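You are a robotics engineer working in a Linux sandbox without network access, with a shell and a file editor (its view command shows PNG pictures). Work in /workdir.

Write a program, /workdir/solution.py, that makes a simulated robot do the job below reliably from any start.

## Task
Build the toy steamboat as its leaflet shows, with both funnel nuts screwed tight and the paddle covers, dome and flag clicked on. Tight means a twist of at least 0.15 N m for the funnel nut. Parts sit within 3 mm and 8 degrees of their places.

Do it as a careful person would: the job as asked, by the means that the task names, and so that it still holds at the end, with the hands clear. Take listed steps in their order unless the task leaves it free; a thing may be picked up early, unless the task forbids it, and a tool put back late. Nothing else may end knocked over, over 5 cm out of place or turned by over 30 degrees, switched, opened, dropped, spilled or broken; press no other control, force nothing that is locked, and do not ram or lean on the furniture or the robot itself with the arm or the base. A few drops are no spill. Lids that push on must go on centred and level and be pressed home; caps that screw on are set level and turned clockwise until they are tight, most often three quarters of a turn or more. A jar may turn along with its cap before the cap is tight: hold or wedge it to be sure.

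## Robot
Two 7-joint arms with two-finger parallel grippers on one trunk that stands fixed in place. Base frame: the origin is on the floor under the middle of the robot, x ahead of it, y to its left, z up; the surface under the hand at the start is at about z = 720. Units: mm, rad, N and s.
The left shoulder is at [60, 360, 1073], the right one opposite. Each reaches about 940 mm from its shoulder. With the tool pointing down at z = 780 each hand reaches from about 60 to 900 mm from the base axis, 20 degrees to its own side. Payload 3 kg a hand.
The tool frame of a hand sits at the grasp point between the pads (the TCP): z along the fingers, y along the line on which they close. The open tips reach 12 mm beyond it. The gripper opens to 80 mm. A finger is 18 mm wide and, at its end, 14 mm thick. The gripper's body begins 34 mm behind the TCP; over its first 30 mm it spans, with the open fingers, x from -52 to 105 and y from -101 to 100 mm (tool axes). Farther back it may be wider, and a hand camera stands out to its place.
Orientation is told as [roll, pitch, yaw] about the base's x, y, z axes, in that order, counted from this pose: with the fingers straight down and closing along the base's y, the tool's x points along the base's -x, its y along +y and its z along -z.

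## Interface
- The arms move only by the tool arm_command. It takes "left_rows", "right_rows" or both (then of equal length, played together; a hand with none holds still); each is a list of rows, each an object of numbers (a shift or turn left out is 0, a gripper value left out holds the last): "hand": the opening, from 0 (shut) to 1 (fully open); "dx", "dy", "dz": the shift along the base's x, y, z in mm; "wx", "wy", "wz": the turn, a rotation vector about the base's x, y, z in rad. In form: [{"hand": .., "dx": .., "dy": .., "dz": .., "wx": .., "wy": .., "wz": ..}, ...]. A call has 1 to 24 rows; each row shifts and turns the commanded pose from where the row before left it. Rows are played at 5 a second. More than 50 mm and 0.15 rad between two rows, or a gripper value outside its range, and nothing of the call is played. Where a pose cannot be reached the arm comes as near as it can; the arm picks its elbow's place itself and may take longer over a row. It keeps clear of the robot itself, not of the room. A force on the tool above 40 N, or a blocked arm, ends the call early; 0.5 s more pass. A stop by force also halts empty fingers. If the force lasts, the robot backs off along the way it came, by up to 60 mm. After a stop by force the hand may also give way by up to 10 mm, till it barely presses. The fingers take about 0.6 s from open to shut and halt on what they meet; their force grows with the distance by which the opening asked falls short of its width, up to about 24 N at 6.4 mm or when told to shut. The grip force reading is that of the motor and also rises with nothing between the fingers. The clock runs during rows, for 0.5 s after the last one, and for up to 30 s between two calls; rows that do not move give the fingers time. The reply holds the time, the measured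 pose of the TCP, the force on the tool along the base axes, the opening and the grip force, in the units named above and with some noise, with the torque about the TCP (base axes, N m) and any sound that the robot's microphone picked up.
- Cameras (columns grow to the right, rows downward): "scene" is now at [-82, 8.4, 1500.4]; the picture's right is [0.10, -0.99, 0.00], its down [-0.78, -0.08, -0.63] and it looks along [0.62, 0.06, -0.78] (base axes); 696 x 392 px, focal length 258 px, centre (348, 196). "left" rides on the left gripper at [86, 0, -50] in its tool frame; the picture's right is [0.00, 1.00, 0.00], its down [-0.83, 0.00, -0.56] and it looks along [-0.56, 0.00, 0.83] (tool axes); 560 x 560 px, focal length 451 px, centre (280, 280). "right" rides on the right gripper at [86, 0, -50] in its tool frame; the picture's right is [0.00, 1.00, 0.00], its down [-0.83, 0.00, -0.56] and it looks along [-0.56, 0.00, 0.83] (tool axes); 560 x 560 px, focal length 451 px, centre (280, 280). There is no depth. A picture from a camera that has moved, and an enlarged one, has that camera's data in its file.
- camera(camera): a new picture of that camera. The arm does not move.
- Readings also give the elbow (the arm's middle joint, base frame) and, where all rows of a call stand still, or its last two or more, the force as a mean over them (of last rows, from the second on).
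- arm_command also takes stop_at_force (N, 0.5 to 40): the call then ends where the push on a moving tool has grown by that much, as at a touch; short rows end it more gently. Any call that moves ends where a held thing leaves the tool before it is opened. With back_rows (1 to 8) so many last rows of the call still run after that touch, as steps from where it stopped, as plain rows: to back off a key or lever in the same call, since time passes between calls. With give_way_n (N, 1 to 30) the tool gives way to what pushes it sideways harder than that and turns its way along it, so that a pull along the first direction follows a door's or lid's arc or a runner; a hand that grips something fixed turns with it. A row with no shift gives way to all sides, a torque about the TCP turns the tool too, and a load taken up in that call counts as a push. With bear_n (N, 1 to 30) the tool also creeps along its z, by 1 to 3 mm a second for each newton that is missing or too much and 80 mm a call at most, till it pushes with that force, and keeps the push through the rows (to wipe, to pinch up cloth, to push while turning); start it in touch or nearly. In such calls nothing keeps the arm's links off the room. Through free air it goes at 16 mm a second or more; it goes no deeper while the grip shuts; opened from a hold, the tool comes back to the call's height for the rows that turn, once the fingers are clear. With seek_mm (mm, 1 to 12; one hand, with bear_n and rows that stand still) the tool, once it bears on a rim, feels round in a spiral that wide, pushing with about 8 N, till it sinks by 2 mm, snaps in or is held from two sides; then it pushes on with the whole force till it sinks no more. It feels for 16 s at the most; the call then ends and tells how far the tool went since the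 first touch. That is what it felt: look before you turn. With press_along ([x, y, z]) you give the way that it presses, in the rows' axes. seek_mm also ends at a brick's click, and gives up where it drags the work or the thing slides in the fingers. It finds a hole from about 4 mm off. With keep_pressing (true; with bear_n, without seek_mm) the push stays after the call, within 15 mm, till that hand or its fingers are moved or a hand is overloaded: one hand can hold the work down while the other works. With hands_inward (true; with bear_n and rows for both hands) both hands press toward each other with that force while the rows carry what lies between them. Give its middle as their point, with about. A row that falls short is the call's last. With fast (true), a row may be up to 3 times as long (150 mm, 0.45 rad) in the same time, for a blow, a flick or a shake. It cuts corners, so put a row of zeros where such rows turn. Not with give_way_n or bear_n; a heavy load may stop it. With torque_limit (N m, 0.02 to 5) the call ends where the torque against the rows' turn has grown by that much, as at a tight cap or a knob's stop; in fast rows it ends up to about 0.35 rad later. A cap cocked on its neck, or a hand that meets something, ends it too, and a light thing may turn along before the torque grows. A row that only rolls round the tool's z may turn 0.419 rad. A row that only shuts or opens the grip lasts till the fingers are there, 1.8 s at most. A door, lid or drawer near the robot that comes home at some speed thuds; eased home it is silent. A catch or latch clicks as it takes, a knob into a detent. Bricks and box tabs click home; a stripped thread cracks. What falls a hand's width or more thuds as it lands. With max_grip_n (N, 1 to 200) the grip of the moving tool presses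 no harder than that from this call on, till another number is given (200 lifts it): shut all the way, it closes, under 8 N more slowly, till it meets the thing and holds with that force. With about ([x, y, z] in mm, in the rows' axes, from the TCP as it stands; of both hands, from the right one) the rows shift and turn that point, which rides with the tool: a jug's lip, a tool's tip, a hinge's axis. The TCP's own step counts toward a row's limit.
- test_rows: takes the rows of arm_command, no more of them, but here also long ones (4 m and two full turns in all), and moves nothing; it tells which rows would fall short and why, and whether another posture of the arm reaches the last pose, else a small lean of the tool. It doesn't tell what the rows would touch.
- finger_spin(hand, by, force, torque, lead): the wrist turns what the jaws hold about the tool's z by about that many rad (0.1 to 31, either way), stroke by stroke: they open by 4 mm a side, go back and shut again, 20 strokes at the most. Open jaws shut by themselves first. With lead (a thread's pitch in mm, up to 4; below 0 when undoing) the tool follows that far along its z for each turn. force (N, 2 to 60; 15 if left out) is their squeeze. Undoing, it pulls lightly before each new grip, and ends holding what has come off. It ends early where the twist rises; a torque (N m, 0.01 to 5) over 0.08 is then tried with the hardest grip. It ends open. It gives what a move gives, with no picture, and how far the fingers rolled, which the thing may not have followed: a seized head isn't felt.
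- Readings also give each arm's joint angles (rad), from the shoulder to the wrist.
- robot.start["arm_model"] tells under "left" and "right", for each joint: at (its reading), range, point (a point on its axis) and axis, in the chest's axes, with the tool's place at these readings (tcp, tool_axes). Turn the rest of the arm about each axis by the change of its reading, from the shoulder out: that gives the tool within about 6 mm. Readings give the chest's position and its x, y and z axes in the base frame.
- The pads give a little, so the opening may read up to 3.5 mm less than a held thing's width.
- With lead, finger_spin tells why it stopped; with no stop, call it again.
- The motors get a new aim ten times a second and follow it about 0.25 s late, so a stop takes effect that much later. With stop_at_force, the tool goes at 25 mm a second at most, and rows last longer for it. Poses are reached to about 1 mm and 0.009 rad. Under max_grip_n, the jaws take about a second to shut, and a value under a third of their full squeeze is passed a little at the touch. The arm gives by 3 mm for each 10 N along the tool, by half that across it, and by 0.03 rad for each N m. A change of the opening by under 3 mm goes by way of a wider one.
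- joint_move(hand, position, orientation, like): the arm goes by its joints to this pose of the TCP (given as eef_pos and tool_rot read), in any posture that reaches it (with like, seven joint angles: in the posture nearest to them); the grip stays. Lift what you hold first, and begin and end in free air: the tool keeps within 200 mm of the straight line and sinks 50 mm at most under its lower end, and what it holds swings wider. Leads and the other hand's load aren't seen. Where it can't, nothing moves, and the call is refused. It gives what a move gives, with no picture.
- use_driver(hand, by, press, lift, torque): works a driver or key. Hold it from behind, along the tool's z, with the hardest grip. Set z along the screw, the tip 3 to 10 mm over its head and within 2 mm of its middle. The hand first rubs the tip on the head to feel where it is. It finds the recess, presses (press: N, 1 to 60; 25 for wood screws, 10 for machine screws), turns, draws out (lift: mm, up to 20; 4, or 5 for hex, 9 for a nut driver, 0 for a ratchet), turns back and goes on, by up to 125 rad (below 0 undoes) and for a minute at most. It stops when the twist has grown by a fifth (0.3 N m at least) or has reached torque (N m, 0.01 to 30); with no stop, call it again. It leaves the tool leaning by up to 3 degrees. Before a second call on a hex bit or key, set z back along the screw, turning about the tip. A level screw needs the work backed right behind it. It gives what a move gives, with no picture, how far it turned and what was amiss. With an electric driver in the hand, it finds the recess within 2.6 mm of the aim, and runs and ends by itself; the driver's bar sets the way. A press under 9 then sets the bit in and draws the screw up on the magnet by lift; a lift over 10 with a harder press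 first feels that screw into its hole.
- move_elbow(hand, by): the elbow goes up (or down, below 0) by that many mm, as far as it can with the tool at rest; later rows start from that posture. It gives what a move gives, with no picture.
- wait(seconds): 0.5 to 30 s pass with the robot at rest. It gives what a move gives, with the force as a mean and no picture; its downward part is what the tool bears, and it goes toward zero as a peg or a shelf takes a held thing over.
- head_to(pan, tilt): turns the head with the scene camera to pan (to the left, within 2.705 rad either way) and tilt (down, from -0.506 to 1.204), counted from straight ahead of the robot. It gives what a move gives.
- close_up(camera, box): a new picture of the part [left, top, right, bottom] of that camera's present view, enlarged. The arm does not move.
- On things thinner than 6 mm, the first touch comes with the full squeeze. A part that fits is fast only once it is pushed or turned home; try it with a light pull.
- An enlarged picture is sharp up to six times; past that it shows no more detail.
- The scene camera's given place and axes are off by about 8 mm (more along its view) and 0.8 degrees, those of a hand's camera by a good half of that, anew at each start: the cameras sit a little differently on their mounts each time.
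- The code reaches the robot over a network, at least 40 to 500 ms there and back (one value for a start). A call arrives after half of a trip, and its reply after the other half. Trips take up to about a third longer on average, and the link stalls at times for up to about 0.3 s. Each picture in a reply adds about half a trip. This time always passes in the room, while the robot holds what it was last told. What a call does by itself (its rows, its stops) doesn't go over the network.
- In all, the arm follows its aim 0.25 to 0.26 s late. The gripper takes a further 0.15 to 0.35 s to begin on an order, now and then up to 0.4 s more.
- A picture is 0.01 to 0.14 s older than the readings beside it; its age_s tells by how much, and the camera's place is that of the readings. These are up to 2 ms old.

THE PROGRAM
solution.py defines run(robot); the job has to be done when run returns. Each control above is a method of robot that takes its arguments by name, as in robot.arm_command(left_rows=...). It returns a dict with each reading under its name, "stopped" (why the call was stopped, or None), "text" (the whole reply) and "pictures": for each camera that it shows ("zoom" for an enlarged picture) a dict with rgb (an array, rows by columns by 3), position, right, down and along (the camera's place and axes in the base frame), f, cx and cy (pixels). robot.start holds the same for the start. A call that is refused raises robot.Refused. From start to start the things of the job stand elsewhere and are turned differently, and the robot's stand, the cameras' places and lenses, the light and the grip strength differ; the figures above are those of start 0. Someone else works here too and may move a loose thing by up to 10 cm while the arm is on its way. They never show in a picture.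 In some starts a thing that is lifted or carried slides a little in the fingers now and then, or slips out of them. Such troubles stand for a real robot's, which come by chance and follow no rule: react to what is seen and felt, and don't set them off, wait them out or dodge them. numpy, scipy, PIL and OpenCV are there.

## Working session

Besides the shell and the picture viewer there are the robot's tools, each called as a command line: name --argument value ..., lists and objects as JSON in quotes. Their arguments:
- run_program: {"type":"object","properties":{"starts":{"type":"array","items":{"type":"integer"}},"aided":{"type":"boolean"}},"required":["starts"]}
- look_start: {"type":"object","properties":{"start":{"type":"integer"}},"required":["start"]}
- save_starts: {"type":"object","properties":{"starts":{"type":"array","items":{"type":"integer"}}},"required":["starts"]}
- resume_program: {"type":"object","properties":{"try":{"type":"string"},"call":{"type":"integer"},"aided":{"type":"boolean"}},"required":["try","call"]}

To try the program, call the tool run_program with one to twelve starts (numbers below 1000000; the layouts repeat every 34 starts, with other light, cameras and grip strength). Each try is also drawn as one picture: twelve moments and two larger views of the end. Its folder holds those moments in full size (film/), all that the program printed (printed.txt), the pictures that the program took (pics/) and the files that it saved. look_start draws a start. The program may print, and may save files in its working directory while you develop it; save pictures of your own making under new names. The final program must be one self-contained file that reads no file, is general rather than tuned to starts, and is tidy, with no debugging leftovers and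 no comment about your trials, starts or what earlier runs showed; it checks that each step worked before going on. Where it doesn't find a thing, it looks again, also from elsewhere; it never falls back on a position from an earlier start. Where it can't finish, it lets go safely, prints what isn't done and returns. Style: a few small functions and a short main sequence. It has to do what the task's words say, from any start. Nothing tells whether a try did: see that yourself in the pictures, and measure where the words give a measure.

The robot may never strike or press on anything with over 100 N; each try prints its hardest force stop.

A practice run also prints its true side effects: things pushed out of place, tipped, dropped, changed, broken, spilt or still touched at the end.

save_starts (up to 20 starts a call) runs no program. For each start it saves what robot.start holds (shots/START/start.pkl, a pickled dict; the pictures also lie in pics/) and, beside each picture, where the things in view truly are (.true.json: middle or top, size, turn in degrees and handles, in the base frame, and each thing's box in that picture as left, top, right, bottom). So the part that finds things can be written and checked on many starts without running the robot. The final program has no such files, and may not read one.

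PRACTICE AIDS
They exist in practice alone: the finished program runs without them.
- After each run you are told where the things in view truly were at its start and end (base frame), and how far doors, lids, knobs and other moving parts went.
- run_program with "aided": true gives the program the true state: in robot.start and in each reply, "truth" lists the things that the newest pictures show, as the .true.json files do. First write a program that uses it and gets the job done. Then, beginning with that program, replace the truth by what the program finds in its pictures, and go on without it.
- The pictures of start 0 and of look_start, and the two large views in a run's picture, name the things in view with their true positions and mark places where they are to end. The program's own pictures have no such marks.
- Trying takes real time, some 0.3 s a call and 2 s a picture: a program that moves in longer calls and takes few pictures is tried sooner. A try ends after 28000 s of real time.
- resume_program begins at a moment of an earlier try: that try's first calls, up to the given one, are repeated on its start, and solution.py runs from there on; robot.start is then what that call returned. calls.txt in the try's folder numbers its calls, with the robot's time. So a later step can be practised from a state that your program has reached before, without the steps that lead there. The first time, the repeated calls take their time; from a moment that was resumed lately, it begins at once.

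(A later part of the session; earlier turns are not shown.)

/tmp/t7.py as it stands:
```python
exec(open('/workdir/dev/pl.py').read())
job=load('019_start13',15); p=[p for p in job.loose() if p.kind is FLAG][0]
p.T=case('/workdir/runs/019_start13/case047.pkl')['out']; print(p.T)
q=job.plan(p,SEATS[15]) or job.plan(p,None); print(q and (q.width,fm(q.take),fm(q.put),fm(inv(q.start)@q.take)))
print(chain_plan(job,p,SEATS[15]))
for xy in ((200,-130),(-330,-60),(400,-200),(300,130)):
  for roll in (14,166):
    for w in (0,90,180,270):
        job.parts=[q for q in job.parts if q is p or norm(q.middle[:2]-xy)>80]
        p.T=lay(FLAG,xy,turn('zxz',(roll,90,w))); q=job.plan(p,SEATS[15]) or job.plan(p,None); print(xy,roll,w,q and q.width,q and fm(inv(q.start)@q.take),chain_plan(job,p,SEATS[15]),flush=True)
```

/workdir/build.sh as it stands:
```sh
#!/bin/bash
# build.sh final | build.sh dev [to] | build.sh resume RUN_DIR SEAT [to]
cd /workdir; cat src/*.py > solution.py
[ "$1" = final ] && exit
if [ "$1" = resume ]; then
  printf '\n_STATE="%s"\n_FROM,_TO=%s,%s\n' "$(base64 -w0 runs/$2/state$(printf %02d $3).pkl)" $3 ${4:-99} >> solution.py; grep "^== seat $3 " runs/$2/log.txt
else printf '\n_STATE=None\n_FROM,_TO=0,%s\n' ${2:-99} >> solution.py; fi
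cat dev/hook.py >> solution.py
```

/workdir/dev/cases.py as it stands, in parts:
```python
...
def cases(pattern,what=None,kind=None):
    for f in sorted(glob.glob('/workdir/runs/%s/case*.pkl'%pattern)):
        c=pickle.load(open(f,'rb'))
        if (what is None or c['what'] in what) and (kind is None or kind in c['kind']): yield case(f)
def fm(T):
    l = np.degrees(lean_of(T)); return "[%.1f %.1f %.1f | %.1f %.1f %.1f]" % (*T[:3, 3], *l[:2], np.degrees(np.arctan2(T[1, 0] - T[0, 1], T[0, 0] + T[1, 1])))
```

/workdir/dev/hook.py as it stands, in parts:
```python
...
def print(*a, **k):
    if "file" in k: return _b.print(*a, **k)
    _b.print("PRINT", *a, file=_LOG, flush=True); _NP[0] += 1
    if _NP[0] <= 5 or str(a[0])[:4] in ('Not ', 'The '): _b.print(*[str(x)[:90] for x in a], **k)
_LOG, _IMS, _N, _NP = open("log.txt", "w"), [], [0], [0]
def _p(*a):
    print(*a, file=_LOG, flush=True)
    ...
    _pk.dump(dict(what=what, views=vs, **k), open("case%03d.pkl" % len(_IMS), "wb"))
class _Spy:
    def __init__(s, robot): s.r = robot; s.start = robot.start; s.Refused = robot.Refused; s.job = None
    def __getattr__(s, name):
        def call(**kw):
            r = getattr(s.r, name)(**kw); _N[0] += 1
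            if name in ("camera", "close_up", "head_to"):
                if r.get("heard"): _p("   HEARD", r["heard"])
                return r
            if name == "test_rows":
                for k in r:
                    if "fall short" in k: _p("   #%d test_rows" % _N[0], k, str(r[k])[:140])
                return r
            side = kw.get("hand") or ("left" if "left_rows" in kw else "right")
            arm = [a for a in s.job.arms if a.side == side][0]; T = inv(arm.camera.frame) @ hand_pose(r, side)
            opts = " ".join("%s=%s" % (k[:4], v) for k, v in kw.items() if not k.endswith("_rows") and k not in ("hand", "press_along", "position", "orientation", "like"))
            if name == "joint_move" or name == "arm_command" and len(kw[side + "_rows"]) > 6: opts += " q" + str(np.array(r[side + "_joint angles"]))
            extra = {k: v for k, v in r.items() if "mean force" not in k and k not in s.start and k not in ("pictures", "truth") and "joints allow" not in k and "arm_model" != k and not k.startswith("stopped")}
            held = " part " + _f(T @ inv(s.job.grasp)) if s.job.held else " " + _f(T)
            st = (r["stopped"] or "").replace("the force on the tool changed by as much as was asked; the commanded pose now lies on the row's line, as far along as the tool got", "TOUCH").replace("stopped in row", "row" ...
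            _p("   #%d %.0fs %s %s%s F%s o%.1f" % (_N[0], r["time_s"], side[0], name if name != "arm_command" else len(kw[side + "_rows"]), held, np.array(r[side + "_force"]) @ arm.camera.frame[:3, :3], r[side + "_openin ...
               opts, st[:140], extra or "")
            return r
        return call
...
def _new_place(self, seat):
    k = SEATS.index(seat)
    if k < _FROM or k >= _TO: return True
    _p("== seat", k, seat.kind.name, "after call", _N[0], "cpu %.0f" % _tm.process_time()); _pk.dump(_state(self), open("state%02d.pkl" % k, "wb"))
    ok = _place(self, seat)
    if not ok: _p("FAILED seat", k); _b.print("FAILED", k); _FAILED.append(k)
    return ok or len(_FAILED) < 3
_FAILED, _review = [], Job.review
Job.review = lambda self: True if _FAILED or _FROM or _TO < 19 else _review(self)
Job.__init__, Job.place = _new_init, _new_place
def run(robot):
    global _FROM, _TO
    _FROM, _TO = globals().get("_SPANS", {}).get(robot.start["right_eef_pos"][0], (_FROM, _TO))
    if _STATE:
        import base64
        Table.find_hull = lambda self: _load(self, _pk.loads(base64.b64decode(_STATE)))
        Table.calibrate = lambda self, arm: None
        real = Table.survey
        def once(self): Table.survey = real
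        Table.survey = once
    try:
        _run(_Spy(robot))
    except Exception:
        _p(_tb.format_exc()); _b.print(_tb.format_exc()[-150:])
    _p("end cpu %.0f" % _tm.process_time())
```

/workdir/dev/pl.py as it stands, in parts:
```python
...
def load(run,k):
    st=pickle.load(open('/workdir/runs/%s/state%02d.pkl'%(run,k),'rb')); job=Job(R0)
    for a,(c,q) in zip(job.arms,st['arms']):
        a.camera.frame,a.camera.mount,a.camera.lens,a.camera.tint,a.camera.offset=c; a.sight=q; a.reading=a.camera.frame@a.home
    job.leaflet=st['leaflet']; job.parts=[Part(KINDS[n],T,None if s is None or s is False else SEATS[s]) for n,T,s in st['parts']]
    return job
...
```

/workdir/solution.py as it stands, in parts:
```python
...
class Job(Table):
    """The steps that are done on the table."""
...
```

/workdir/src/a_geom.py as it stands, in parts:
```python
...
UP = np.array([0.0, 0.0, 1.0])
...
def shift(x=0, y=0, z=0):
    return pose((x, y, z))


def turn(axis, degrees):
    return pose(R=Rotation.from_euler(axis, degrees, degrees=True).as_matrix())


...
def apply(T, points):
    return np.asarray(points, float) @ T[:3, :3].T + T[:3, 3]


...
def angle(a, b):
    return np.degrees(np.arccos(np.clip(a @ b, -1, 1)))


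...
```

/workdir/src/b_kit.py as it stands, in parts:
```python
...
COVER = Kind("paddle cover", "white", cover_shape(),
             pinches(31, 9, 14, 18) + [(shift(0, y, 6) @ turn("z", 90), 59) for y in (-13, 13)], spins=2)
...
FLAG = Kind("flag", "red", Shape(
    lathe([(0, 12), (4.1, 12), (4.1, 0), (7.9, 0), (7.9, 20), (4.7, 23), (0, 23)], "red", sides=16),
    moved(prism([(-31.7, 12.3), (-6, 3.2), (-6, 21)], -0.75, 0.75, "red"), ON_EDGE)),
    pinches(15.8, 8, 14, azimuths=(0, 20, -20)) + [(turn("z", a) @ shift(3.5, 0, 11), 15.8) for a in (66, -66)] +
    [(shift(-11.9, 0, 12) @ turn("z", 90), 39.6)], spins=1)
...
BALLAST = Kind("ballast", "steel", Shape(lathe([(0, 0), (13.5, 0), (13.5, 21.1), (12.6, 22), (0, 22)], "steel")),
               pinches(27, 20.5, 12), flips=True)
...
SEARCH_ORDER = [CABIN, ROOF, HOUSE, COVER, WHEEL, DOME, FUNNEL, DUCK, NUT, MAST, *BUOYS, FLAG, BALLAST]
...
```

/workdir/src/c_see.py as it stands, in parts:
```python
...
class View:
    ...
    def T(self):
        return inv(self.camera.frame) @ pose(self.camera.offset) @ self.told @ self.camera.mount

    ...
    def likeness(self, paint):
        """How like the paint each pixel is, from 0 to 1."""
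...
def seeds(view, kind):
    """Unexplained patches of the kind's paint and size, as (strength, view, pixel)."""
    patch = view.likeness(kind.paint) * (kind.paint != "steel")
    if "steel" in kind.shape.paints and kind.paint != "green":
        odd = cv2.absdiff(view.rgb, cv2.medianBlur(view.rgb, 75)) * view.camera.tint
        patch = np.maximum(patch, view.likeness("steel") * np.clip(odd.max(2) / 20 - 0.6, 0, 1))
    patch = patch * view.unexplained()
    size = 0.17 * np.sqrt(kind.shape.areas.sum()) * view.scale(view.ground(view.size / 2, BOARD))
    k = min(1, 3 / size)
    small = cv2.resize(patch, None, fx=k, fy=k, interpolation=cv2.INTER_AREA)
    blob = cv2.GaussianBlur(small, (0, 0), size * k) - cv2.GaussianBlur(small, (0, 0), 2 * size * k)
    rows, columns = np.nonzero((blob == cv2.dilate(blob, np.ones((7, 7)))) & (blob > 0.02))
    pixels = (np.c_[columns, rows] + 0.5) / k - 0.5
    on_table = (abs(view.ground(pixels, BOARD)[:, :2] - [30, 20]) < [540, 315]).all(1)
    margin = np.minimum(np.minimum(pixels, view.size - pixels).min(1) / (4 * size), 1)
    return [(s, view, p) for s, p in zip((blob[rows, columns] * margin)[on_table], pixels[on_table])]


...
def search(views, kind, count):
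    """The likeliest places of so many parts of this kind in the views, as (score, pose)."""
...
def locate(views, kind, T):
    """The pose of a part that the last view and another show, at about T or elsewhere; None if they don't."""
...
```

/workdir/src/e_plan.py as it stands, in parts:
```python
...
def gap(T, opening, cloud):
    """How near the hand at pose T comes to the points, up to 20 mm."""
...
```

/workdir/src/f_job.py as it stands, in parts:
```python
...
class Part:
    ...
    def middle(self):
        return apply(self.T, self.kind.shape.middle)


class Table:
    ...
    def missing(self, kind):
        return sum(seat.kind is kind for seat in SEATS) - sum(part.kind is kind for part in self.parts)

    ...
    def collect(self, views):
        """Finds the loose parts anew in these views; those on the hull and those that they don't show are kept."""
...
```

```bash
cd /workdir; export OMP_NUM_THREADS=1; cat > /tmp/t8.py <<'E'
exec(open('/workdir/dev/pl.py').read())
for x in (3.5,3.8,4,4.5):
  for az in (62,64,66,68):
    print(x,az,[[round(float(gap(turn("z",a)@shift(x,0,11)@turn("y",p)@shift(z=8),15.8+7,FLAG.shape.cloud)),2) for p in (64,77,90)] for a in (az,-az)])
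E
python /tmp/t8.py; python /tmp/t7.py
```

```text
3.5 62 [[1.96, 3.03, 3.46], [1.71, 2.67, 3.46]]
3.5 64 [[1.64, 2.78, 3.44], [1.49, 2.27, 3.44]]
3.5 66 [[1.37, 2.35, 3.43], [1.31, 1.87, 3.43]]
3.5 68 [[1.17, 1.91, 3.08], [1.13, 1.47, 3.14]]
3.8 62 [[2.2, 3.19, 3.46], [1.91, 2.97, 3.46]]
3.8 64 [[1.86, 2.92, 3.44], [1.64, 2.57, 3.44]]
3.8 66 [[1.55, 2.64, 3.43], [1.44, 2.17, 3.43]]
3.8 68 [[1.31, 2.21, 3.35], [1.26, 1.77, 3.39]]
4 62 [[2.37, 3.3, 3.46], [2.05, 3.17, 3.46]]
4 64 [[2.02, 3.02, 3.44], [1.76, 2.77, 3.44]]
4 66 [[1.68, 2.77, 3.43], [1.53, 2.37, 3.43]]
4 68 [[1.4, 2.41, 3.42], [1.35, 1.97, 3.42]]
4.5 62 [[2.82, 3.5, 3.46], [2.45, 3.51, 3.46]]
4.5 64 [[2.44, 3.32, 3.44], [2.12, 3.27, 3.44]]
4.5 66 [[2.07, 3.04, 3.44], [1.83, 2.87, 3.44]]
4.5 68 [[1.73, 2.77, 3.45], [1.58, 2.47, 3.45]]
[[  0.97   0.2   -0.15 255.54]
 [  0.14   0.03   0.99 101.56]
 [  0.2   -0.98   0.   -36.9 ]
 [  0.     0.     0.     1.  ]]
(15.8, '[256.4 112.8 -25.7 | -1.8 12.1 -81.6]', '[288.4 -123.8 -15.4 | -29.0 50.2 30.0]', '[4.7 -10.5 11.0 | 82.2 36.6 -66.0]')
aside r 12>58 t32 | seat r 0>0  0.7s
(200, -130) 14 0 15.8 [4.6 10.3 12.8 | -70.3 31.3 66.0] aside r 16>52 t25 | seat r 0>0  2.6s
(200, -130) 14 90 15.8 [4.8 11.3 12.8 | -70.3 31.3 66.0] aside r 16>52 t25 | seat r 0>0  1.1s
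(200, -130) 14 180 15.8 [4.6 10.3 12.8 | -70.3 31.3 -114.0] aside r 16>34 t43 | seat r 0>0  2.1s
(200, -130) 14 270 15.8 [4.6 10.3 12.8 | -70.3 31.3 66.0] aside l 16>52 t25 | seat r 0>0  1.4s
(200, -130) 166 0 15.8 [4.7 -10.5 11.0 | 82.2 36.6 -66.0] aside r 10>52 t38 | seat r 0>0  1.3s
(200, -130) 166 90 15.8 [4.7 -10.5 11.0 | 82.2 36.6 -66.0] aside r 10>52 t38 | seat r 0>0  1.1s
(200, -130) 166 180 15.8 [4.7 -10.5 11.0 | 82.2 36.6 -66.0] aside r 10>52 t38 | seat r 0>0  1.3s
(200, -130) 166 270 None None NONE  0.2s
(-330, -60) 14 0 15.8 [4.6 10.3 12.8 | -70.3 31.3 66.0] aside l 16>58 t19 | seat l 12>12  1.9s
(-330, -60) 14 90 15.8 [4.6 10.3 12.8 | -70.3 31.3 66.0] aside l 16>58 t19 | seat l 12>12  2.1s
(-330, -60) 14 180 15.8 [4.6 10.3 12.8 | -70.3 31.3 66.0] aside l 16>58 t19 | seat l 12>12  2.0s
(-330, -60) 14 270 15.8 [4.6 10.3 12.8 | -70.3 31.3 66.0] aside l 16>58 t19 | seat l 12>12  2.0s
(-330, -60) 166 0 15.8 [4.7 -10.5 11.0 | 82.2 36.6 -66.0] aside l 10>58 t32 | seat l 12>12  1.1s
(-330, -60) 166 90 15.8 [4.7 -10.5 11.0 | 82.2 36.6 -66.0] aside l 10>58 t32 | seat l 12>12  1.1s
(-330, -60) 166 180 15.8 [4.7 -10.5 11.0 | 82.2 36.6 -66.0] aside l 10>58 t32 | seat l 12>12  1.1s
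(-330, -60) 166 270 15.8 [4.7 -10.5 11.0 | 82.2 36.6 -66.0] aside l 10>58 t32 | seat l 12>12  1.0s
(400, -200) 14 0 15.8 [4.6 10.3 12.8 | -70.3 31.3 66.0] aside r 16>58 t19 | seat r 0>0  1.0s
(400, -200) 14 90 15.8 [4.6 10.3 12.8 | -70.3 31.3 66.0] aside r 16>58 t19 | seat r 0>0  1.1s
(400, -200) 14 180 15.8 [4.6 10.3 12.8 | -70.3 31.3 66.0] aside r 16>58 t19 | seat r 0>0  1.1s
(400, -200) 14 270 15.8 [4.6 10.3 12.8 | -70.3 31.3 66.0] aside r 16>58 t19 | seat r 0>0  1.2s
(400, -200) 166 0 15.8 [4.7 -10.5 11.0 | 82.2 36.6 -66.0] aside r 10>58 t32 | seat r 0>0  0.6s
(400, -200) 166 90 15.8 [4.7 -10.5 11.0 | 82.2 36.6 -66.0] aside r 10>58 t32 | seat r 0>0  0.7s
(400, -200) 166 180 15.8 [4.7 -10.5 11.0 | 82.2 36.6 -66.0] aside r 10>58 t32 | seat r 0>0  0.7s
(400, -200) 166 270 15.8 [4.7 -10.5 11.0 | 82.2 36.6 -66.0] aside r 10>58 t32 | seat r 0>0  0.7s
(300, 130) 14 0 15.8 [4.6 10.3 12.8 | -70.3 31.3 66.0] aside r 16>58 t19 | seat r 0>0  1.1s
(300, 130) 14 90 None None NONE  0.2s
(300, 130) 14 180 15.8 [4.7 10.5 11.0 | -82.2 36.6 66.0] aside r 10>58 t32 | seat r 0>0  0.5s
(300, 130) 14 270 15.8 [4.6 10.3 12.8 | -70.3 31.3 66.0] aside r 16>58 t19 | seat r 0>0  1.2s
(300, 130) 166 0 15.8 [4.7 -10.5 11.0 | 82.2 36.6 -66.0] aside r 10>58 t32 | seat r 0>0  0.7s
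(300, 130) 166 90 15.8 [4.7 -10.5 11.0 | 82.2 36.6 -66.0] aside r 10>58 t32 | seat r 0>0  0.7s
(300, 130) 166 180 15.8 [4.7 -10.5 11.0 | 82.2 36.6 -66.0] aside r 10>58 t32 | seat r 0>0  0.7s
(300, 130) 166 270 None None NONE  0.2s
```

```bash
cd /workdir; export OMP_NUM_THREADS=1; sed -i 's/for a in (66, -66)\] +$/for a in (63, -63)] +/' src/b_kit.py; grep -n "63, -63" src/b_kit.py
python - <<'E'
import re
s=open('/workdir/src/c_see.py').read()
s=s.replace('''    patch = view.likeness(kind.paint) * (kind.paint != "steel")
    if "steel" in kind.shape.paints and kind.paint != "green":
''','''    patch = view.likeness(kind.paint) * (kind is not BALLAST)
    if kind in (BALLAST, COVER):  # These may look grey, like the board, and show only by standing out.
''')
open('/workdir/src/c_see.py','w').write(s)
E
python /tmp/t7.py | head -30; cat dev/lib.py | head -40; ls runs/019_start0 | head -20
```

```text
124:    pinches(15.8, 8, 14, azimuths=(0, 20, -20)) + [(turn("z", a) @ shift(3.5, 0, 11), 15.8) for a in (63, -63)] +
[[  0.97   0.2   -0.15 255.54]
 [  0.14   0.03   0.99 101.56]
 [  0.2   -0.98   0.   -36.9 ]
 [  0.     0.     0.     1.  ]]
(15.8, '[256.6 114.7 -23.0 | -15.2 12.9 -79.9]', '[291.5 -123.0 -15.7 | -29.0 50.2 30.0]', '[5.7 -13.0 12.8 | 68.6 35.0 -63.0]')
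aside r 20>58 t19 | seat r 0>0  0.9s
(200, -130) 14 0 15.8 [5.4 11.0 12.8 | -68.6 35.0 63.0] aside r 18>52 t25 | seat r 0>0  1.5s
(200, -130) 14 90 None None NONE  0.1s
(200, -130) 14 180 15.8 [5.4 11.0 12.8 | -68.6 35.0 -117.0] aside r 18>34 t43 | seat r 0>0  1.6s
(200, -130) 14 270 15.8 [5.4 11.0 12.8 | -68.6 35.0 63.0] aside l 18>52 t25 | seat r 0>0  1.2s
(200, -130) 166 0 15.8 [5.4 -11.0 12.8 | 68.6 35.0 -63.0] aside r 18>52 t25 | seat r 0>0  2.2s
(200, -130) 166 90 15.8 [5.4 -11.0 12.8 | 68.6 35.0 -63.0] aside r 18>52 t25 | seat r 0>0  2.0s
(200, -130) 166 180 15.8 [5.4 -11.0 12.8 | 68.6 35.0 -63.0] aside r 18>52 t25 | seat r 0>0  1.9s
(200, -130) 166 270 None None NONE  0.2s
(-330, -60) 14 0 15.8 [5.4 11.0 12.8 | -68.6 35.0 63.0] aside l 18>58 t19 | seat l 12>12  2.0s
(-330, -60) 14 90 15.8 [5.4 11.0 12.8 | -68.6 35.0 63.0] aside l 18>58 t19 | seat l 12>12  2.1s
(-330, -60) 14 180 15.8 [5.4 11.0 12.8 | -68.6 35.0 63.0] aside l 18>58 t19 | seat l 12>12  2.0s
(-330, -60) 14 270 15.8 [5.4 11.0 12.8 | -68.6 35.0 63.0] aside l 18>58 t19 | seat l 12>12  1.8s
(-330, -60) 166 0 15.8 [5.4 -11.0 12.8 | 68.6 35.0 -63.0] aside l 18>58 t19 | seat l 12>12  1.8s
(-330, -60) 166 90 15.8 [5.4 -11.0 12.8 | 68.6 35.0 -63.0] aside l 18>58 t19 | seat l 12>12  2.0s
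(-330, -60) 166 180 15.8 [5.4 -11.0 12.8 | 68.6 35.0 -63.0] aside l 18>58 t19 | seat l 12>12  2.1s
(-330, -60) 166 270 15.8 [5.4 -11.0 12.8 | 68.6 35.0 -63.0] aside l 18>58 t19 | seat l 12>12  1.7s
(400, -200) 14 0 15.8 [5.4 11.0 12.8 | -68.6 35.0 63.0] aside r 18>58 t19 | seat r 0>0  1.0s
(400, -200) 14 90 15.8 [5.4 11.0 12.8 | -68.6 35.0 63.0] aside r 18>58 t19 | seat r 0>0  0.9s
(400, -200) 14 180 15.8 [5.4 11.0 12.8 | -68.6 35.0 63.0] aside r 18>58 t19 | seat r 0>0  1.1s
(400, -200) 14 270 15.8 [5.4 11.0 12.8 | -68.6 35.0 63.0] aside r 18>58 t19 | seat r 0>0  1.1s
(400, -200) 166 0 15.8 [5.4 -11.0 12.8 | 68.6 35.0 -63.0] aside r 18>58 t19 | seat r 0>0  1.2s
(400, -200) 166 90 15.8 [5.4 -11.0 12.8 | 68.6 35.0 -63.0] aside r 18>58 t19 | seat r 0>0  1.0s
(400, -200) 166 180 15.8 [5.4 -11.0 12.8 | 68.6 35.0 -63.0] aside r 18>58 t19 | seat r 0>0  1.2s
(400, -200) 166 270 15.8 [5.4 -11.0 12.8 | 68.6 35.0 -63.0] aside r 18>58 t19 | seat r 0>0  1.0s
import glob,pickle,sys,json,time
exec(''.join(open(f).read() for f in sorted(glob.glob('/workdir/src/*.py'))))
np.set_printoptions(suppress=True,precision=2,linewidth=200)
def draw(v,items,count=900,crop=None,size=None,col=(0,255,0),text=None):
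    im=v.rgb[:,:,::-1].copy(); U=[v.outline(sh,T,count)[1] for sh,T in items]; U=np.concatenate(U+[np.zeros((0,2))]); k=1; o=np.zeros(2)
    if crop and len(U):
        c=(U.max(0)+U.min(0))/2; h=(U.max(0)-U.min(0)).max()/2*crop; o=c-h; k=size/(2*h)
        im=cv2.warpAffine(im,np.array([[k,0,-k*o[0]],[0,k,-k*o[1]]]),(size,size),flags=cv2.INTER_CUBIC)
    for u in (U-o)*k: cv2.circle(im,tuple(np.round(u*8).astype(int)),5,col,-1,cv2.LINE_AA,3)
    if text: cv2.putText(im,text,(2,11),0,.4,(0,0,0),3); cv2.putText(im,text,(2,11),0,.4,(0,255,255),1)
    return im
def mont(ims,cols,out='/workdir/m.png',scale=1):
    h=max(i.shape[0] for i in ims); w=max(i.shape[1] for i in ims)
    M=np.zeros((-(-len(ims)//cols)*h,cols*w,3),np.uint8)
    for k,i in enumerate(ims):
        r,c=divmod(k,cols); M[r*h:r*h+i.shape[0],c*w:c*w+i.shape[1]]=i
    cv2.imwrite(out,M if scale==1 else cv2.resize(M,None,fx=scale,fy=scale,interpolation=cv2.INTER_AREA))
RUNS=sorted(glob.glob('/workdir/runs/010_*'))+sorted(glob.glob('/workdir/runs/008_*'))
I4=np.eye(4)
def gfit(build,x,views,reaches=(3,1.5,.8,.5),count=500):
    x=np.array(x,float)
    for reach in reaches:
        sh,T=build(x); rows=[]; P=[build(x+e*1e-2) for e in np.eye(len(x))]
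        for v in views:
            pts,uv,ac=v.outline(sh,T,count)
            if len(pts)<5: continue
            a,b=sh.ends[:,0],sh.ends[:,1]; w=b-a
            t=np.clip(((pts[:,None]-a)*w).sum(2)/(w*w).sum(1),0,1); d=norm(a+t[...,None]*w-pts[:,None],axis=2); k=d.argmin(1); t=t[np.arange(len(k)),k][:,None]
            base=v.pixel(apply(T,a[k]+t*w[k]))
            J=np.stack([((v.pixel(apply(T2,s2.ends[k,0]*(1-t)+t*s2.ends[k,1]))-base)*ac).sum(1)/1e-2 for s2,T2 in P],1)
            rows.append(v.evidence(J,apply(T,pts),uv,ac,reach))
        st,q=align(rows,reach,np.zeros(len(x)),np.full(len(x),10.)); x+=st
    return x,q
def scene(run,tags=('tile',)):
    L=pickle.load(open(run+'/log.pkl','rb')); cam=Camera(None,'scene',None)
    cam.frame,cam.mount,cam.lens,cam.tint=pickle.load(open('/tmp/scenecal.pkl','rb'))[run]
    return cam,[View(cam,l['pic']) for l in L[:-1] if l['tag'] in tags],L[-1]
def loadpic(f):
    j=json.load(open(f[:-4]+'.json')); j['rgb']=cv2.imread(f)[:,:,::-1].copy(); return j
calls.txt
case000.pkl
case001.pkl
case002.pkl
case003.pkl
case004.pkl
case005.pkl
case006.pkl
case007.pkl
case008.pkl
case009.pkl
case010.pkl
case011.pkl
case012.pkl
case013.pkl
case014.pkl
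case015.pkl
case016.pkl
case017.pkl
case018.pklTraceback (most recent call last):
  File "/tmp/t7.py", line 10, in <module>
    p.T=lay(FLAG,xy,turn('zxz',(roll,90,w))); q=job.plan(p,SEATS[15]) or job.plan(p,None); print(xy,roll,w,q and q.width,q and fm(inv(q.start)@q.take),chain_plan(job,p,SEATS[15]),flush=True)
                                                                                           ~~~~~^^^^^^^^^^^^^^^^^^^^^^^^^^^^^^^^^^^^^^^^^^^^^^^^^^^^^^^^^^^^^^^^^^^^^^^^^^^^^^^^^^^^^^^^^^^^^^
BrokenPipeError: [Errno 32] Broken pipe
Exception ignored on flushing sys.stdout:
BrokenPipeError: [Errno 32] Broken pipe
```

```bash
cd /workdir; export OMP_NUM_THREADS=1; cat > /tmp/t9.py <<'E'
exec(open('/workdir/dev/pl.py').read())
import re
for run in sys.argv[1:]:
    log=open('/workdir/runs/%s/log.txt'%run).read()
    c=next(cases(run,['collect']))
    job=load(run,0); job.parts=[]
    t=time.process_time(); job.collect(c['views'])
    print(run,'%.0fs'%(time.process_time()-t))
    print('  old',re.search(r'^survey \d+: (.*)$',log,re.M).group(1))
    print('  new',"; ".join("%s %d %d t%d" % (p.kind.name.split()[-1] if "buoy" not in p.kind.name else p.kind.name[:6], *p.middle[:2], angle(p.T[:3, 2], UP)) for p in job.parts),[k.name for k in SEARCH_ORDER if job.missing(k)],flush=True)
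E
python /tmp/t9.py 019_start0 019_start6 019_start13 > /tmp/o1.txt & python /tmp/t9.py 019_start14 019_start18 019_start19 > /tmp/o2.txt; wait; cat /tmp/o1.txt /tmp/o2.txt
```

```text
019_start0 27s
  old cabin 30 -133 t0; roof 35 -217 t0; wheelhouse -188 -269 t16; cover -238 -74 t0; cover -331 -122 t0; wheel -211 -208 t90; wheel -210 -128 t90; dome 280 -204 t0; funnel -361 -234 t0; funnel -55 -268 t0; duck 287 163 t0; nut -90 -149 t0; nut 222 -255 t30; mast 286 52 t0; orange 121 -208 t0; white  437 -186 t9; purple 402 -62 t0; flag 375 -239 t0; ballast 209 -197 t0 MISSING []
  new cabin 30 -133 t0; roof 35 -217 t0; wheelhouse -188 -269 t16; cover -238 -74 t0; cover -331 -122 t0; wheel -211 -208 t90; wheel -210 -128 t90; dome 280 -204 t0; funnel -361 -234 t0; funnel -55 -268 t0; duck 287 163 t0; nut -90 -149 t0; nut 222 -255 t30; mast 286 52 t0; orange 121 -208 t0; white  437 -186 t9; purple 402 -62 t0; flag 375 -239 t0; ballast 209 -197 t0 []
019_start6 25s
  old cabin 30 -133 t0; roof 34 -217 t0; wheelhouse -145 -244 t0; cover -264 -54 t11; cover -215 30 t0; wheel -210 -128 t90; wheel -210 -208 t90; dome 299 -109 t0; funnel -303 -194 t0; funnel -302 -128 t0; duck 319 164 t0; nut -109 -120 t0; nut 298 10 t0; mast 286 52 t0; orange 410 -166 t0; white  210 -139 t0; purple 401 -227 t0; flag 357 71 t0; ballast 271 -275 t89 MISSING []
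  new cabin 30 -133 t0; roof 34 -217 t0; wheelhouse -145 -244 t0; cover -215 30 t0; cover -264 -54 t11; wheel -210 -128 t90; wheel -210 -208 t90; dome 299 -109 t0; funnel -303 -194 t0; funnel -302 -128 t0; duck 319 164 t0; nut -109 -120 t0; nut 298 10 t0; mast 286 52 t0; orange 410 -166 t0; white  210 -139 t0; purple 401 -227 t0; flag 357 71 t0; ballast 271 -275 t89 []
019_start13 21s
  old cabin 29 -133 t0; roof 34 -217 t0; wheelhouse -179 11 t0; cover -315 -12 t0; cover -83 -206 t0; wheel -211 -128 t90; wheel -211 -208 t90; dome 319 -233 t0; funnel -116 -271 t0; funnel -296 -267 t0; duck 237 -186 t0; nut 179 -188 t0; nut 258 -133 t0; mast 286 52 t0; orange 238 -260 t26; white  328 92 t24; purple 134 -131 t0; flag 243 110 t87; ballast 397 -17 t0 MISSING []
  new cabin 29 -133 t0; roof 34 -217 t0; wheelhouse -179 11 t0; cover -83 -206 t0; cover -315 -12 t0; wheel -211 -128 t90; wheel -211 -208 t90; dome 319 -233 t0; funnel -116 -271 t0; funnel -296 -267 t0; duck 237 -186 t0; nut 179 -188 t0; nut 258 -133 t0; mast 286 52 t0; orange 238 -260 t26; white  328 92 t24; purple 134 -131 t0; flag 243 110 t87; ballast 397 -17 t0 []
019_start14 16s
  old cabin 299 -231 t0; roof 34 -217 t0; wheelhouse -129 -149 t0; cover -226 -40 t0; cover -232 77 t0; wheel -211 -128 t90; wheel -211 -208 t90; dome 400 -42 t0; funnel -295 -199 t0; funnel 167 -266 t91; duck 328 46 t0; nut 425 -142 t0; nut -63 -264 t0; mast 286 52 t0; orange 312 101 t24; white  142 -117 t0; purple 226 -21 t0; flag 7 -133 t0; ballast -122 -261 t26 MISSING []
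  new cabin 299 -231 t0; roof 34 -217 t0; wheelhouse -129 -149 t0; cover -226 -40 t0; cover -232 77 t0; wheel -211 -128 t90; wheel -211 -208 t90; dome 400 -42 t0; funnel -295 -199 t0; funnel 167 -266 t91; duck 328 46 t0; nut 425 -142 t0; nut -63 -264 t0; mast 286 52 t0; orange 312 101 t24; white  142 -117 t0; purple 226 -21 t0; flag 7 -133 t0; ballast -122 -261 t26 []
019_start18 23s
  old cabin 30 -133 t0; roof 35 -217 t0; wheelhouse -184 -22 t0; cover -227 62 t0; cover -332 -74 t0; wheel -211 -208 t90; wheel -211 -128 t90; dome 407 -170 t0; funnel -125 -116 t0; funnel -322 -237 t0; duck 310 -68 t0; nut 140 -268 t0; nut -58 -211 t0; mast 286 51 t0; orange 265 -140 t0; white  372 -86 t0; purple 141 -127 t0; flag 245 58 t0; ballast 340 -241 t0 MISSING []
  new cabin 30 -133 t0; roof 35 -217 t0; wheelhouse -184 -22 t0; cover -227 62 t0; cover -332 -75 t0; wheel -211 -208 t90; wheel -211 -128 t90; dome 407 -170 t0; funnel -125 -116 t0; funnel -322 -237 t0; duck 310 -68 t0; nut 140 -268 t0; nut -58 -211 t0; mast 286 51 t0; orange 265 -140 t0; white  372 -86 t0; purple 141 -127 t0; flag 245 58 t0; ballast 340 -241 t0 []
019_start19 25s
  old cabin 30 -133 t0; roof 35 -217 t0; wheelhouse -325 -77 t89; cover -342 -127 t0; cover -217 107 t0; wheel -211 -128 t90; wheel -211 -208 t90; dome 218 -209 t0; funnel 124 -265 t0; funnel -93 -159 t0; duck 364 0 t86; nut 332 -123 t28; nut -68 -245 t0; mast 286 52 t0; orange 285 -54 t0; white  402 -45 t0; purple 301 -253 t30; flag 273 -136 t0; ballast 406 -146 t0 MISSING []
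  new cabin 30 -133 t0; roof 35 -217 t0; wheelhouse -325 -77 t89; cover -214 102 t10; cover -342 -127 t0; wheel -211 -128 t90; wheel -211 -208 t90; dome 218 -209 t0; funnel 124 -265 t0; funnel -93 -159 t0; duck 364 0 t86; nut 332 -123 t28; nut -68 -245 t0; mast 286 52 t0; orange 285 -54 t0; white  402 -45 t0; purple 301 -253 t30; flag 273 -136 t0; ballast 406 -146 t0 []
```

```bash
cd /workdir; export OMP_NUM_THREADS=1; cat > /tmp/t10.py <<'E'
exec(open('/workdir/dev/cases.py').read())
n=0
for c in cases(sys.argv[1],['locate']):
    U=locate(c['views'],c['kind'],c['T']); V=c['out']; n+=1; k=c['kind']
    if (U is None)!=(V is None) or U is not None and (norm(apply(U-V,k.shape.middle))>1 or angle(U[:3,2],V[:3,2])>3):
        print(c['run'],c['n'],k.name,'old',None if V is None else fm(V),'new',None if U is None else fm(U),flush=True)
print(n,'cases')
E
python /tmp/t10.py '019_start[06]' > /tmp/o1.txt & python /tmp/t10.py '019_start1*' > /tmp/o2.txt; wait; cat /tmp/o1.txt /tmp/o2.txt
```

```text
019_start0 16 cabin old [29.5 -133.1 -35.6 | 0.0 -0.0 2.0] new None
40 cases
019_start13 51 white lifebuoy old [326.6 90.5 -35.1 | -15.6 22.4 177.0] new None
019_start18 22 funnel old [-126.6 -116.0 -35.4 | -0.0 0.0 173.3] new None
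019_start19 20 paddle cover old None new [-280.5 -95.7 -22.6 | 85.0 -158.7 -178.9]
019_start19 24 paddle cover old [-289.1 -110.6 -0.4 | -85.8 56.7 -120.0] new [-280.5 -95.7 -22.9 | -38.6 -175.8 103.1]
019_start19 26 paddle cover old None new [-280.6 -95.8 -22.4 | 104.2 146.7 56.1]
102 cases
```

```bash
cd /workdir; for x in "0 16" "13 51" "18 22"; do set -- $x; grep -v "^   #" runs/019_start$1/log.txt | grep -A4 "img $2\$" | cut -c1-170; echo; done; python - <<'E'
import cv2,numpy as np
ims=[cv2.imread('/workdir/runs/019_start%s/o%03d.jpg'%x) for x in ((0,16),(13,51),(18,22))]
cv2.imwrite('/workdir/m.png',np.hstack(ims))
E
```

```text
 refit cabin  [29.5 -133.1 -35.6 | 0.0 -0.0 2] moved 1.1 sup 0.37 sc 0.84 0.03 img 16
 plan cabin seat  left take [64.6 -131.9 -5.9 | -1.4 40.0 2] put [35.8 0.5 29.1 | -0.1 40.0 0] w52 2.7s
PRINT the hand met something on its way to the cabin
survey 17: cabin 98 -145 t0; roof 34 -217 t0; wheelhouse -189 -269 t16; dome 280 -204 t0; funnel -361 -234 t0; funnel -55 -267 t0; duck 287 162 t0; nut 222 -255 t32; nut 
 plan cabin seat  left take [98.7 -145.9 -1.9 | -0.1 -0.1 1] put [0.7 0.5 39.9 | -0.0 -0.0 0] w52 2.3s

 refit white lifebuoy  [326.6 90.5 -35.1 | -15.6 22.4 177] moved 2.4 sup 0.30 sc 0.71 0.00 img 51
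 plan white lifebuoy aside  right take [331.7 94.0 -23.1 | -15.6 22.4 -145] put [240.0 -90.0 -21.6 | -0.0 -0.0 150] w35 1.2s
 plan flag seat  NONE 0.0s
 plan flag aside  NONE 0.1s
 refit flag  [255.5 101.1 -36.5 | -89.1 -12.9 -3] moved 0.4 sup 0.56 sc 0.86 0.86 img 52

 refit funnel  [-126.6 -116.0 -35.4 | -0.0 0.0 173] moved 1.0 sup 0.37 sc 0.73 0.00 img 22
 plan funnel seat  left take [-126.6 -116.0 -7.0 | -0.0 0.0 60] put [-30.1 -1.4 63.2 | -0.0 -0.0 60] w24 0.1s
PRINT the funnel could not be picked up
survey 23: wheelhouse -184 -22 t0; dome 407 -170 t0; funnel -322 -237 t0; funnel -199 -88 t0; duck 310 -68 t0; nut 140 -268 t0; nut -58 -211 t0; mast 286 51 t0; orange 26
 plan funnel seat  left take [-199.5 -88.5 -7.0 | -0.1 0.2 75] put [-30.1 -1.4 63.2 | -0.0 -0.0 75] w24 0.1s
```

View /workdir/m.png

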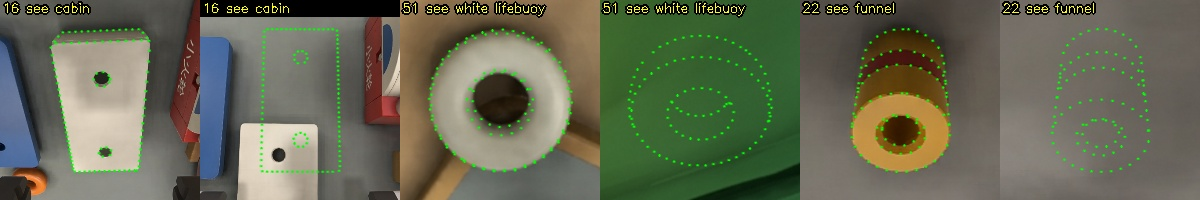

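```bash
cd /workdir; python - <<'E'
import cv2,numpy as np,glob
ims=[]
for s in (0,6,13,14,18,19):
    f=sorted(glob.glob('/workdir/runs/019_start%d/pics/*scene*.png'%s))
    ims.append(cv2.imread(f[1] if len(f)>1 else f[0])[40:330,80:620])
cv2.imwrite('/workdir/m.png',np.vstack([np.hstack(ims[:3]),np.hstack(ims[3:])]))
E
ls runs/019_start0/pics | head; ls runs/019_start0/film
```

```text
000_left.json
000_left.png
000_right.json
000_right.png
000_scene.json
000_scene.png
005_scene.json
005_scene.png
006_zoom.json
006_zoom.png
00_0s.png
01_51s.png
02_93s.png
03_118s.png
04_170s.png
05_238s.png
06_329s.png
07_474s.png
08_789s.png
09_949s.png
10_1110s.png
11_1274s.png
```

View /workdir/m.png

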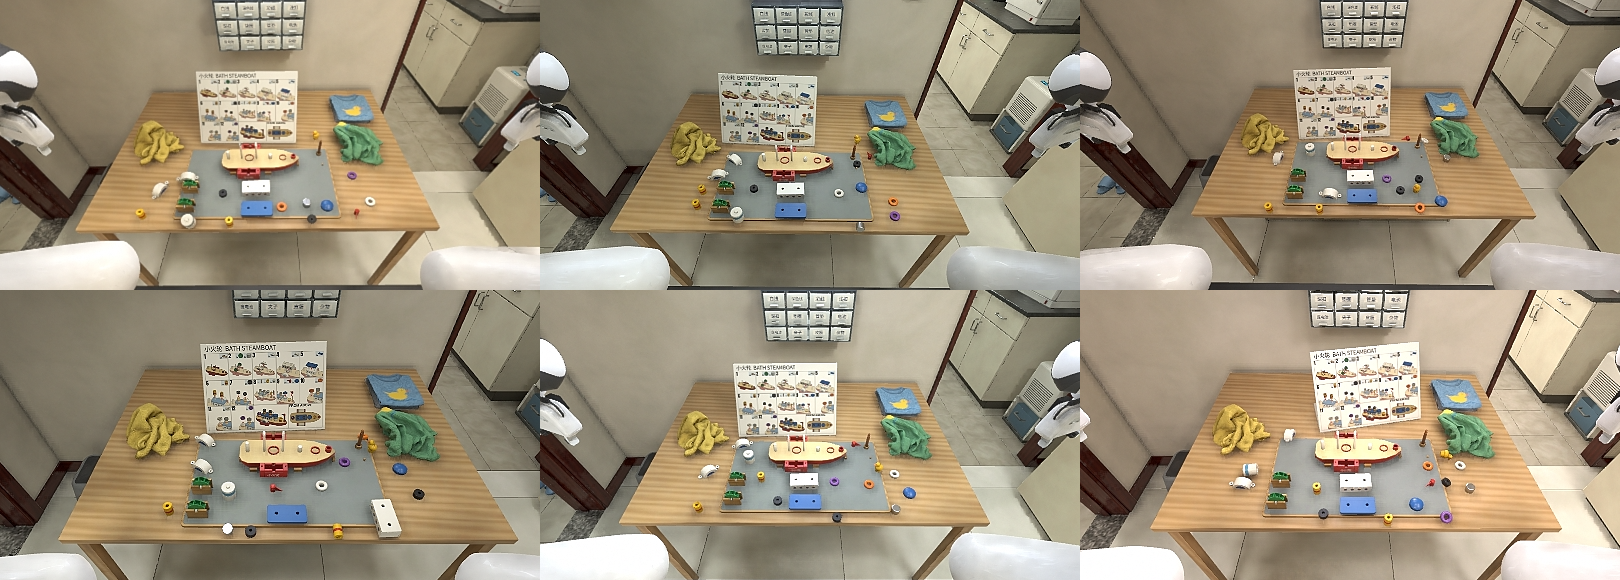

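```bash
cd /workdir; for f in runs/01[479]_start*/log.txt; do if grep -q "slipped out" $f; then echo $f; grep -B4 -A3 "slipped out" $f | cut -c1-260 | head -24; fi; done
```

```text
runs/017_start0/log.txt
   #128 236s l 8 [-238.0 -74.1 29.1 | -0.1 0.3 4] F[-0.4 -0.5 -0.2] o30.4 stop=12  
   #129 239s l 11 part [-38.3 41.7 101.6 | -0.1 0.2 1] F[ 2.1 -0.7 -0.5] o0.3  row 9 (left hand): the held thing left the tool; the commanded pose is now the measured one 
PRINT the left arm did not arrive: stopped in row 9 (left hand): the held thing left the tool; the commanded pose is now the measured one
   #130 240s l 1 part [-41.8 42.3 101.3 | -0.1 0.2 1] F[-0.7 -0.4 -0.1] o0.3 stop=10  
PRINT the paddle cover slipped out of the fingers
   #131 240s l 1 [-41.9 42.2 130.4 | -0.1 0.4 1] F[-0.4 -0.2  0.2] o0.3 stop=10  
   #132 244s l 16 [-505.7 -247.9 316.7 | 0.0 0.3 70] F[ 0.1  0.5 -0.2] o0.3   
survey: cabin 30 -133 t0; roof 35 -218 t0; wheelhouse -189 -269 t16; cover -185 -45 t1; cover -331 -122 t0; dome 279 -206 t4; funnel -361 -234 t0; funnel -55 -268 t0; duck 287 163 t0; nut -91 -149 t0; nut 222 -256 t29; mast 286 52 t0; orange 121 -208 t0; white
runs/017_start3/log.txt
   #424 1231s r 7 [319.3 35.4 15.7 | 0.1 0.0 58] F[ 0.1  0.1 -0.2] o15.6 stop=12  
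   #425 1233s r 19 part [263.9 22.9 62.7 | 0.3 -0.4 -76] F[ 0.6 -0.8 -0.2] o0.3  row 9 (right hand): the held thing left the tool; the commanded pose is now the measured one 
PRINT the right arm did not arrive: stopped in row 9 (right hand): the held thing left the tool; the commanded pose is now the measured one
   #426 1236s r 9 part [262.8 22.0 103.1 | 0.4 -0.4 -76] F[-0.6  0.1  0.5] o0.3 stop=10  
PRINT the flag slipped out of the fingers
   #427 1237s r 1 [262.4 21.6 119.7 | 0.2 -0.4 104] F[-0.5 -0.2  0.1] o0.3 stop=10  
   #428 1241s r 16 [696.8 -248.6 315.0 | 0.1 0.1 110] F[-0.1 -0.1 -0.6] o0.3   
survey: orange 113 -118 t0; white  412 -32 t0; purple 241 64 t0; flag 301 43 t0 MISSING []
runs/019_start19/log.txt
PRINT the paddle cover sits askew in the fingers
   #183 281s l 9 part [-342.6 -126.6 31.6 | -0.1 0.0 -5] F[-0.5 -0.1  0.2] o10.6 stop=10 q[-1.3  0.6  1.   2.5 -0.3  0.5 -1.7]  
   #185 283s l 7 part [-296.8 -85.2 27.7 | 0.3 2.1 -3] F[ 2.3  1.3 -1.3] o0.0  q[-1.1  0.6  0.9  2.4 -0.3  0.5 -1.6] row 4 (left hand): the held thing left the tool; the commanded pose is now the measured one 
PRINT the left arm did not arrive: stopped in row 4 (left hand): the held thing left the tool; the commanded pose is now the measured one
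PRINT the paddle cover slipped out of the fingers
   #187 286s l 11 [-152.5 -133.8 218.7 | 0.3 0.5 46] F[-0.5 -0.   0.2] o0.0  q[-0.9 -0.3  1.3  2.4  0.3  0.9 -0.6]  
   #188 289s l joint_move [-604.1 -250.0 315.9 | 0.3 0.2 70] F[ 1.5 -0.6 -0.2] o0.0  q[-0.7 -0.5  0.   2.5  0.   1.1 -1. ]  
survey 14: cabin 30 -133 t0; roof 35 -217 t0; wheelhouse -328 -14 t89; dome 218 -209 t0; funnel 124 -265 t0; funnel -93 -159 t0; duck 364 -1 t85; nut 332 -123 t28; nut -68 -245 t0; mast 286 52 t0; orange 285 -54 t0; white  402 -45 t0; purple 301 -253 t30; flag
```

```bash
cd /workdir; for s in 1 2 5 7 8 9 10 11 12 13 15 16 17 19; do python - <<E
import pickle
d=pickle.load(open('/workdir/shots/$s/start.pkl','rb')); print($s,d['right_eef_pos'],end='; ')
E
done; grep -n "def \|TROUBLE" dev/mock.py | head -60
```

```text
1 [621.5, -283.6, 1031.5]; 2 [561.6, -363.3, 1051.6]; 5 [523.8, -291.2, 1085.0]; 7 [534.1, -188.4, 1031.3]; 8 [535.2, -124.6, 1034.6]; 9 [577.9, -117.6, 1037.2]; 10 [598.7, -187.9, 1015.4]; 11 [521.0, -149.7, 1078.5]; 12 [560.0, -229.0, 1052.6]; 13 [531.8, -353.9, 1042.2]; 15 [548.2, -397.7, 1030.0]; 16 [497.4, -182.0, 997.5]; 17 [678.0, -110.1, 1024.7]; 19 [518.3, -329.6, 1044.5]; 8:TROUBLE=os.environ.get('TROUBLE','')
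16:    def __init__(s):
23:            if 'lie' in TROUBLE and p[0] in (BALLAST,FUNNEL,HOUSE,DUCK,FLAG): p[1]=s.lay(p[0],p[1][:2,3]+[0,30*(p[1][1,3]<-240)])
27:    def lay(s,k,xy):
30:    def reply(s,stopped=None,text=''):
35:    def head_to(s,pan,tilt): return s.reply()
36:    def wait(s,seconds): return s.reply()
37:    def test_rows(s,**k): return dict(text='',stopped=None,pictures={})
38:    def seat(s,p):
41:    def over(s,p):
45:    def jaws(s,h,o):
56:    def arm_command(s,left_rows=None,right_rows=None,**o):
64:                if 'slide' in TROUBLE and norm(d[:2])>15 and rng.random()<.06: G=s.held[h][1]=shift(z=-rng.uniform(0,3))@turn('y',rng.normal(0,6))@G; _p('MOCK slide')
66:                if 'drop' in TROUBLE and norm(d[:2])>15 and rng.random()<.04 and p[0] not in (WHEEL,COVER,ROOF,CABIN) and p[1][1,3]<-110:
73:            elif 'move' in TROUBLE and norm(d[:2])>15 and rng.random()<.01:
78:    def joint_move(s,hand,position,orientation,like):
82:    def finger_spin(s,hand,**o):
86:    def render(s,name,box=None):
114:    def camera(s,camera): return dict(pictures={camera:s.render(camera)})
115:    def close_up(s,camera,box): return dict(pictures={'zoom':s.render(camera,box)})
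```

```bash
cd /workdir; export OMP_NUM_THREADS=1; python - <<'E'
s=open('dev/hook.py').read()
s=s.replace('''        def call(**kw):
            r = getattr(s.r, name)(**kw); _N[0] += 1
''','''        def call(**kw):
            drop = False
            if _DROP[0] and name == "arm_command" and len(kw) == 1 and s.job.held and s.job.held.kind.name not in _DROPPED and s.job.held.kind.name not in globals().get("_SPARE", ()):
                key = next(iter(kw)); rows = kw[key]
                if len(rows) > 6:
                    _DROPPED.add(s.job.held.kind.name); drop = True
                    rows = [{k: v for k, v in r.items() if k != "hand"} for r in rows[:5]] + [{}, {}, {"hand": 0}, {}, {}]
                    rows[1]["hand"] = min((s.job.width + 14) / 80, 1); kw = {key: rows}; _p("TEST DROP", s.job.held.kind.name)
            r = getattr(s.r, name)(**kw); _N[0] += 1
            if drop: r = dict(r, stopped="test drop")
''')
s=s.replace('class _Spy:','_DROP, _DROPPED = [False], set()\nclass _Spy:')
s=s.replace('''    if _STATE:
        import base64''','''    _DROP[0] = robot.start["right_eef_pos"][0] in globals().get("_TORTURE", ())
    if _STATE:
        import base64''')
s=s.replace("return ok or len(_FAILED) < 3","return ok or len(_FAILED) < 4")
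open('dev/hook.py','w').write(s)
E
./build.sh dev; (TROUBLE=lie,slide,drop,move timeout 560 python dev/mock.py 5 0 10 > /tmp/o1.txt 2>&1 &  TROUBLE=lie,slide,drop,move timeout 560 python dev/mock.py 6 11 19 > /tmp/o2.txt 2>&1; wait); tail -n 12 /tmp/o1.txt /tmp/o2.txt | cut -c1-220; grep -h "PRINT\|BAD\|LOST\|MOCK\|Error" /tmp/mock5/log.txt /tmp/mock6/log.txt | cut -c1-160
```

```text
==> /tmp/o1.txt <==
Not done: funnel nut, wheelhouse, duck, mast, dome, flag, orange lifebuoy, white lifebuoy,
mock: 222s real, 413s sim; not seated: ['wheelhouse', 'dome', 'duck', 'funnel nut', 'mast', 'orange lifebuoy', 'white lifebuoy', 

==> /tmp/o2.txt <==
the right arm did not arrive: the held thing left the tool
the dome slipped out of the fingers
Not done: ballast, paddle wheel, paddle wheel, paddle cover, paddle cover, cabin, roof, fu
mock: 236s real, 410s sim; not seated: ['cabin', 'roof', 'paddle cover', 'paddle cover', 'paddle wheel', 'paddle wheel', 'funnel'
MOCK move white lifebuoy
MOCK slide
MOCK slide
MOCK slide
MOCK move funnel
MOCK move wheelhouse
MOCK slide
PRINT Not done: funnel nut, wheelhouse, duck, mast, dome, flag, orange lifebuoy, white lifebuoy, purple lifebuoy
PRINT mock: 222s real, 413s sim; not seated: ['wheelhouse', 'dome', 'duck', 'funnel nut', 'mast', 'orange lifebuoy', 'white lifebuoy', 'purple lifebuoy', 'flag'
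MOCK drop
PRINT the right arm did not arrive: the held thing left the tool
PRINT the dome slipped out of the fingers
MOCK slide
PRINT Not done: ballast, paddle wheel, paddle wheel, paddle cover, paddle cover, cabin, roof, funnel, funnel, funnel nut, funnel nut
PRINT mock: 236s real, 410s sim; not seated: ['cabin', 'roof', 'paddle cover', 'paddle cover', 'paddle wheel', 'paddle wheel', 'funnel', 'funnel', 'funnel nut',
```

```bash
cd /workdir; export OMP_NUM_THREADS=1; python - <<'E'
s=open('dev/hook.py').read()
s=s.replace('''len(kw) == 1 and s.job.held and''','''len(kw) == 1 and s.job.held and _sy._getframe(4).f_code.co_name == "hover" and''')
s=s.replace("    if k < _FROM or k >= _TO: return True\n","    if k < _FROM or k >= _TO or _ONLY and k not in _ONLY: return True\n")
s=s.replace('''    _FROM, _TO = globals().get("_SPANS", {}).get(robot.start["right_eef_pos"][0], (_FROM, _TO))
''','''    _ONLY.extend(globals().get("_SPANS", {}).get(robot.start["right_eef_pos"][0], ()))
''')
s=s.replace("_FAILED, _review = [], Job.review","_FAILED, _ONLY, _review = [], [], Job.review")
s=s.replace("True if _FAILED or _FROM or","True if _FAILED or _ONLY or _FROM or")
open('dev/hook.py','w').write(s)
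E
grep -n "_getframe" dev/hook.py | cut -c1-200
./build.sh dev; cat >> solution.py <<'E'
_TORTURE = [521.2]
E
TROUBLE= timeout 560 python dev/mock.py 5 0 2 2>&1 | tail -n 5 | cut -c1-200;  grep -h "PRINT\|BAD\|LOST\|MOCK\|Error\|TEST" /tmp/mock5/log.txt | cut -c1-160
```

```text
37:            if _DROP[0] and name == "arm_command" and len(kw) == 1 and s.job.held and _sy._getframe(4).f_code.co_name == "hover" and s.job.held.kind.name not in _DROPPED and s.job.held.kind.name no
Not done: paddle wheel, paddle cover, paddle cover, cabin, roof, funnel, funnel, funnel nu
mock: 77s real, 99s sim; not seated: ['cabin', 'roof', 'wheelhouse', 'paddle cover', 'paddle cover', 'paddle wheel', 'dome', 'f
PRINT Not done: paddle wheel, paddle cover, paddle cover, cabin, roof, funnel, funnel, funnel nut, funnel nut, wheelhouse, duck, mast, dome, flag, orange lifebu
PRINT mock: 77s real, 99s sim; not seated: ['cabin', 'roof', 'wheelhouse', 'paddle cover', 'paddle cover', 'paddle wheel', 'dome', 'funnel', 'funnel', 'duck', '
```

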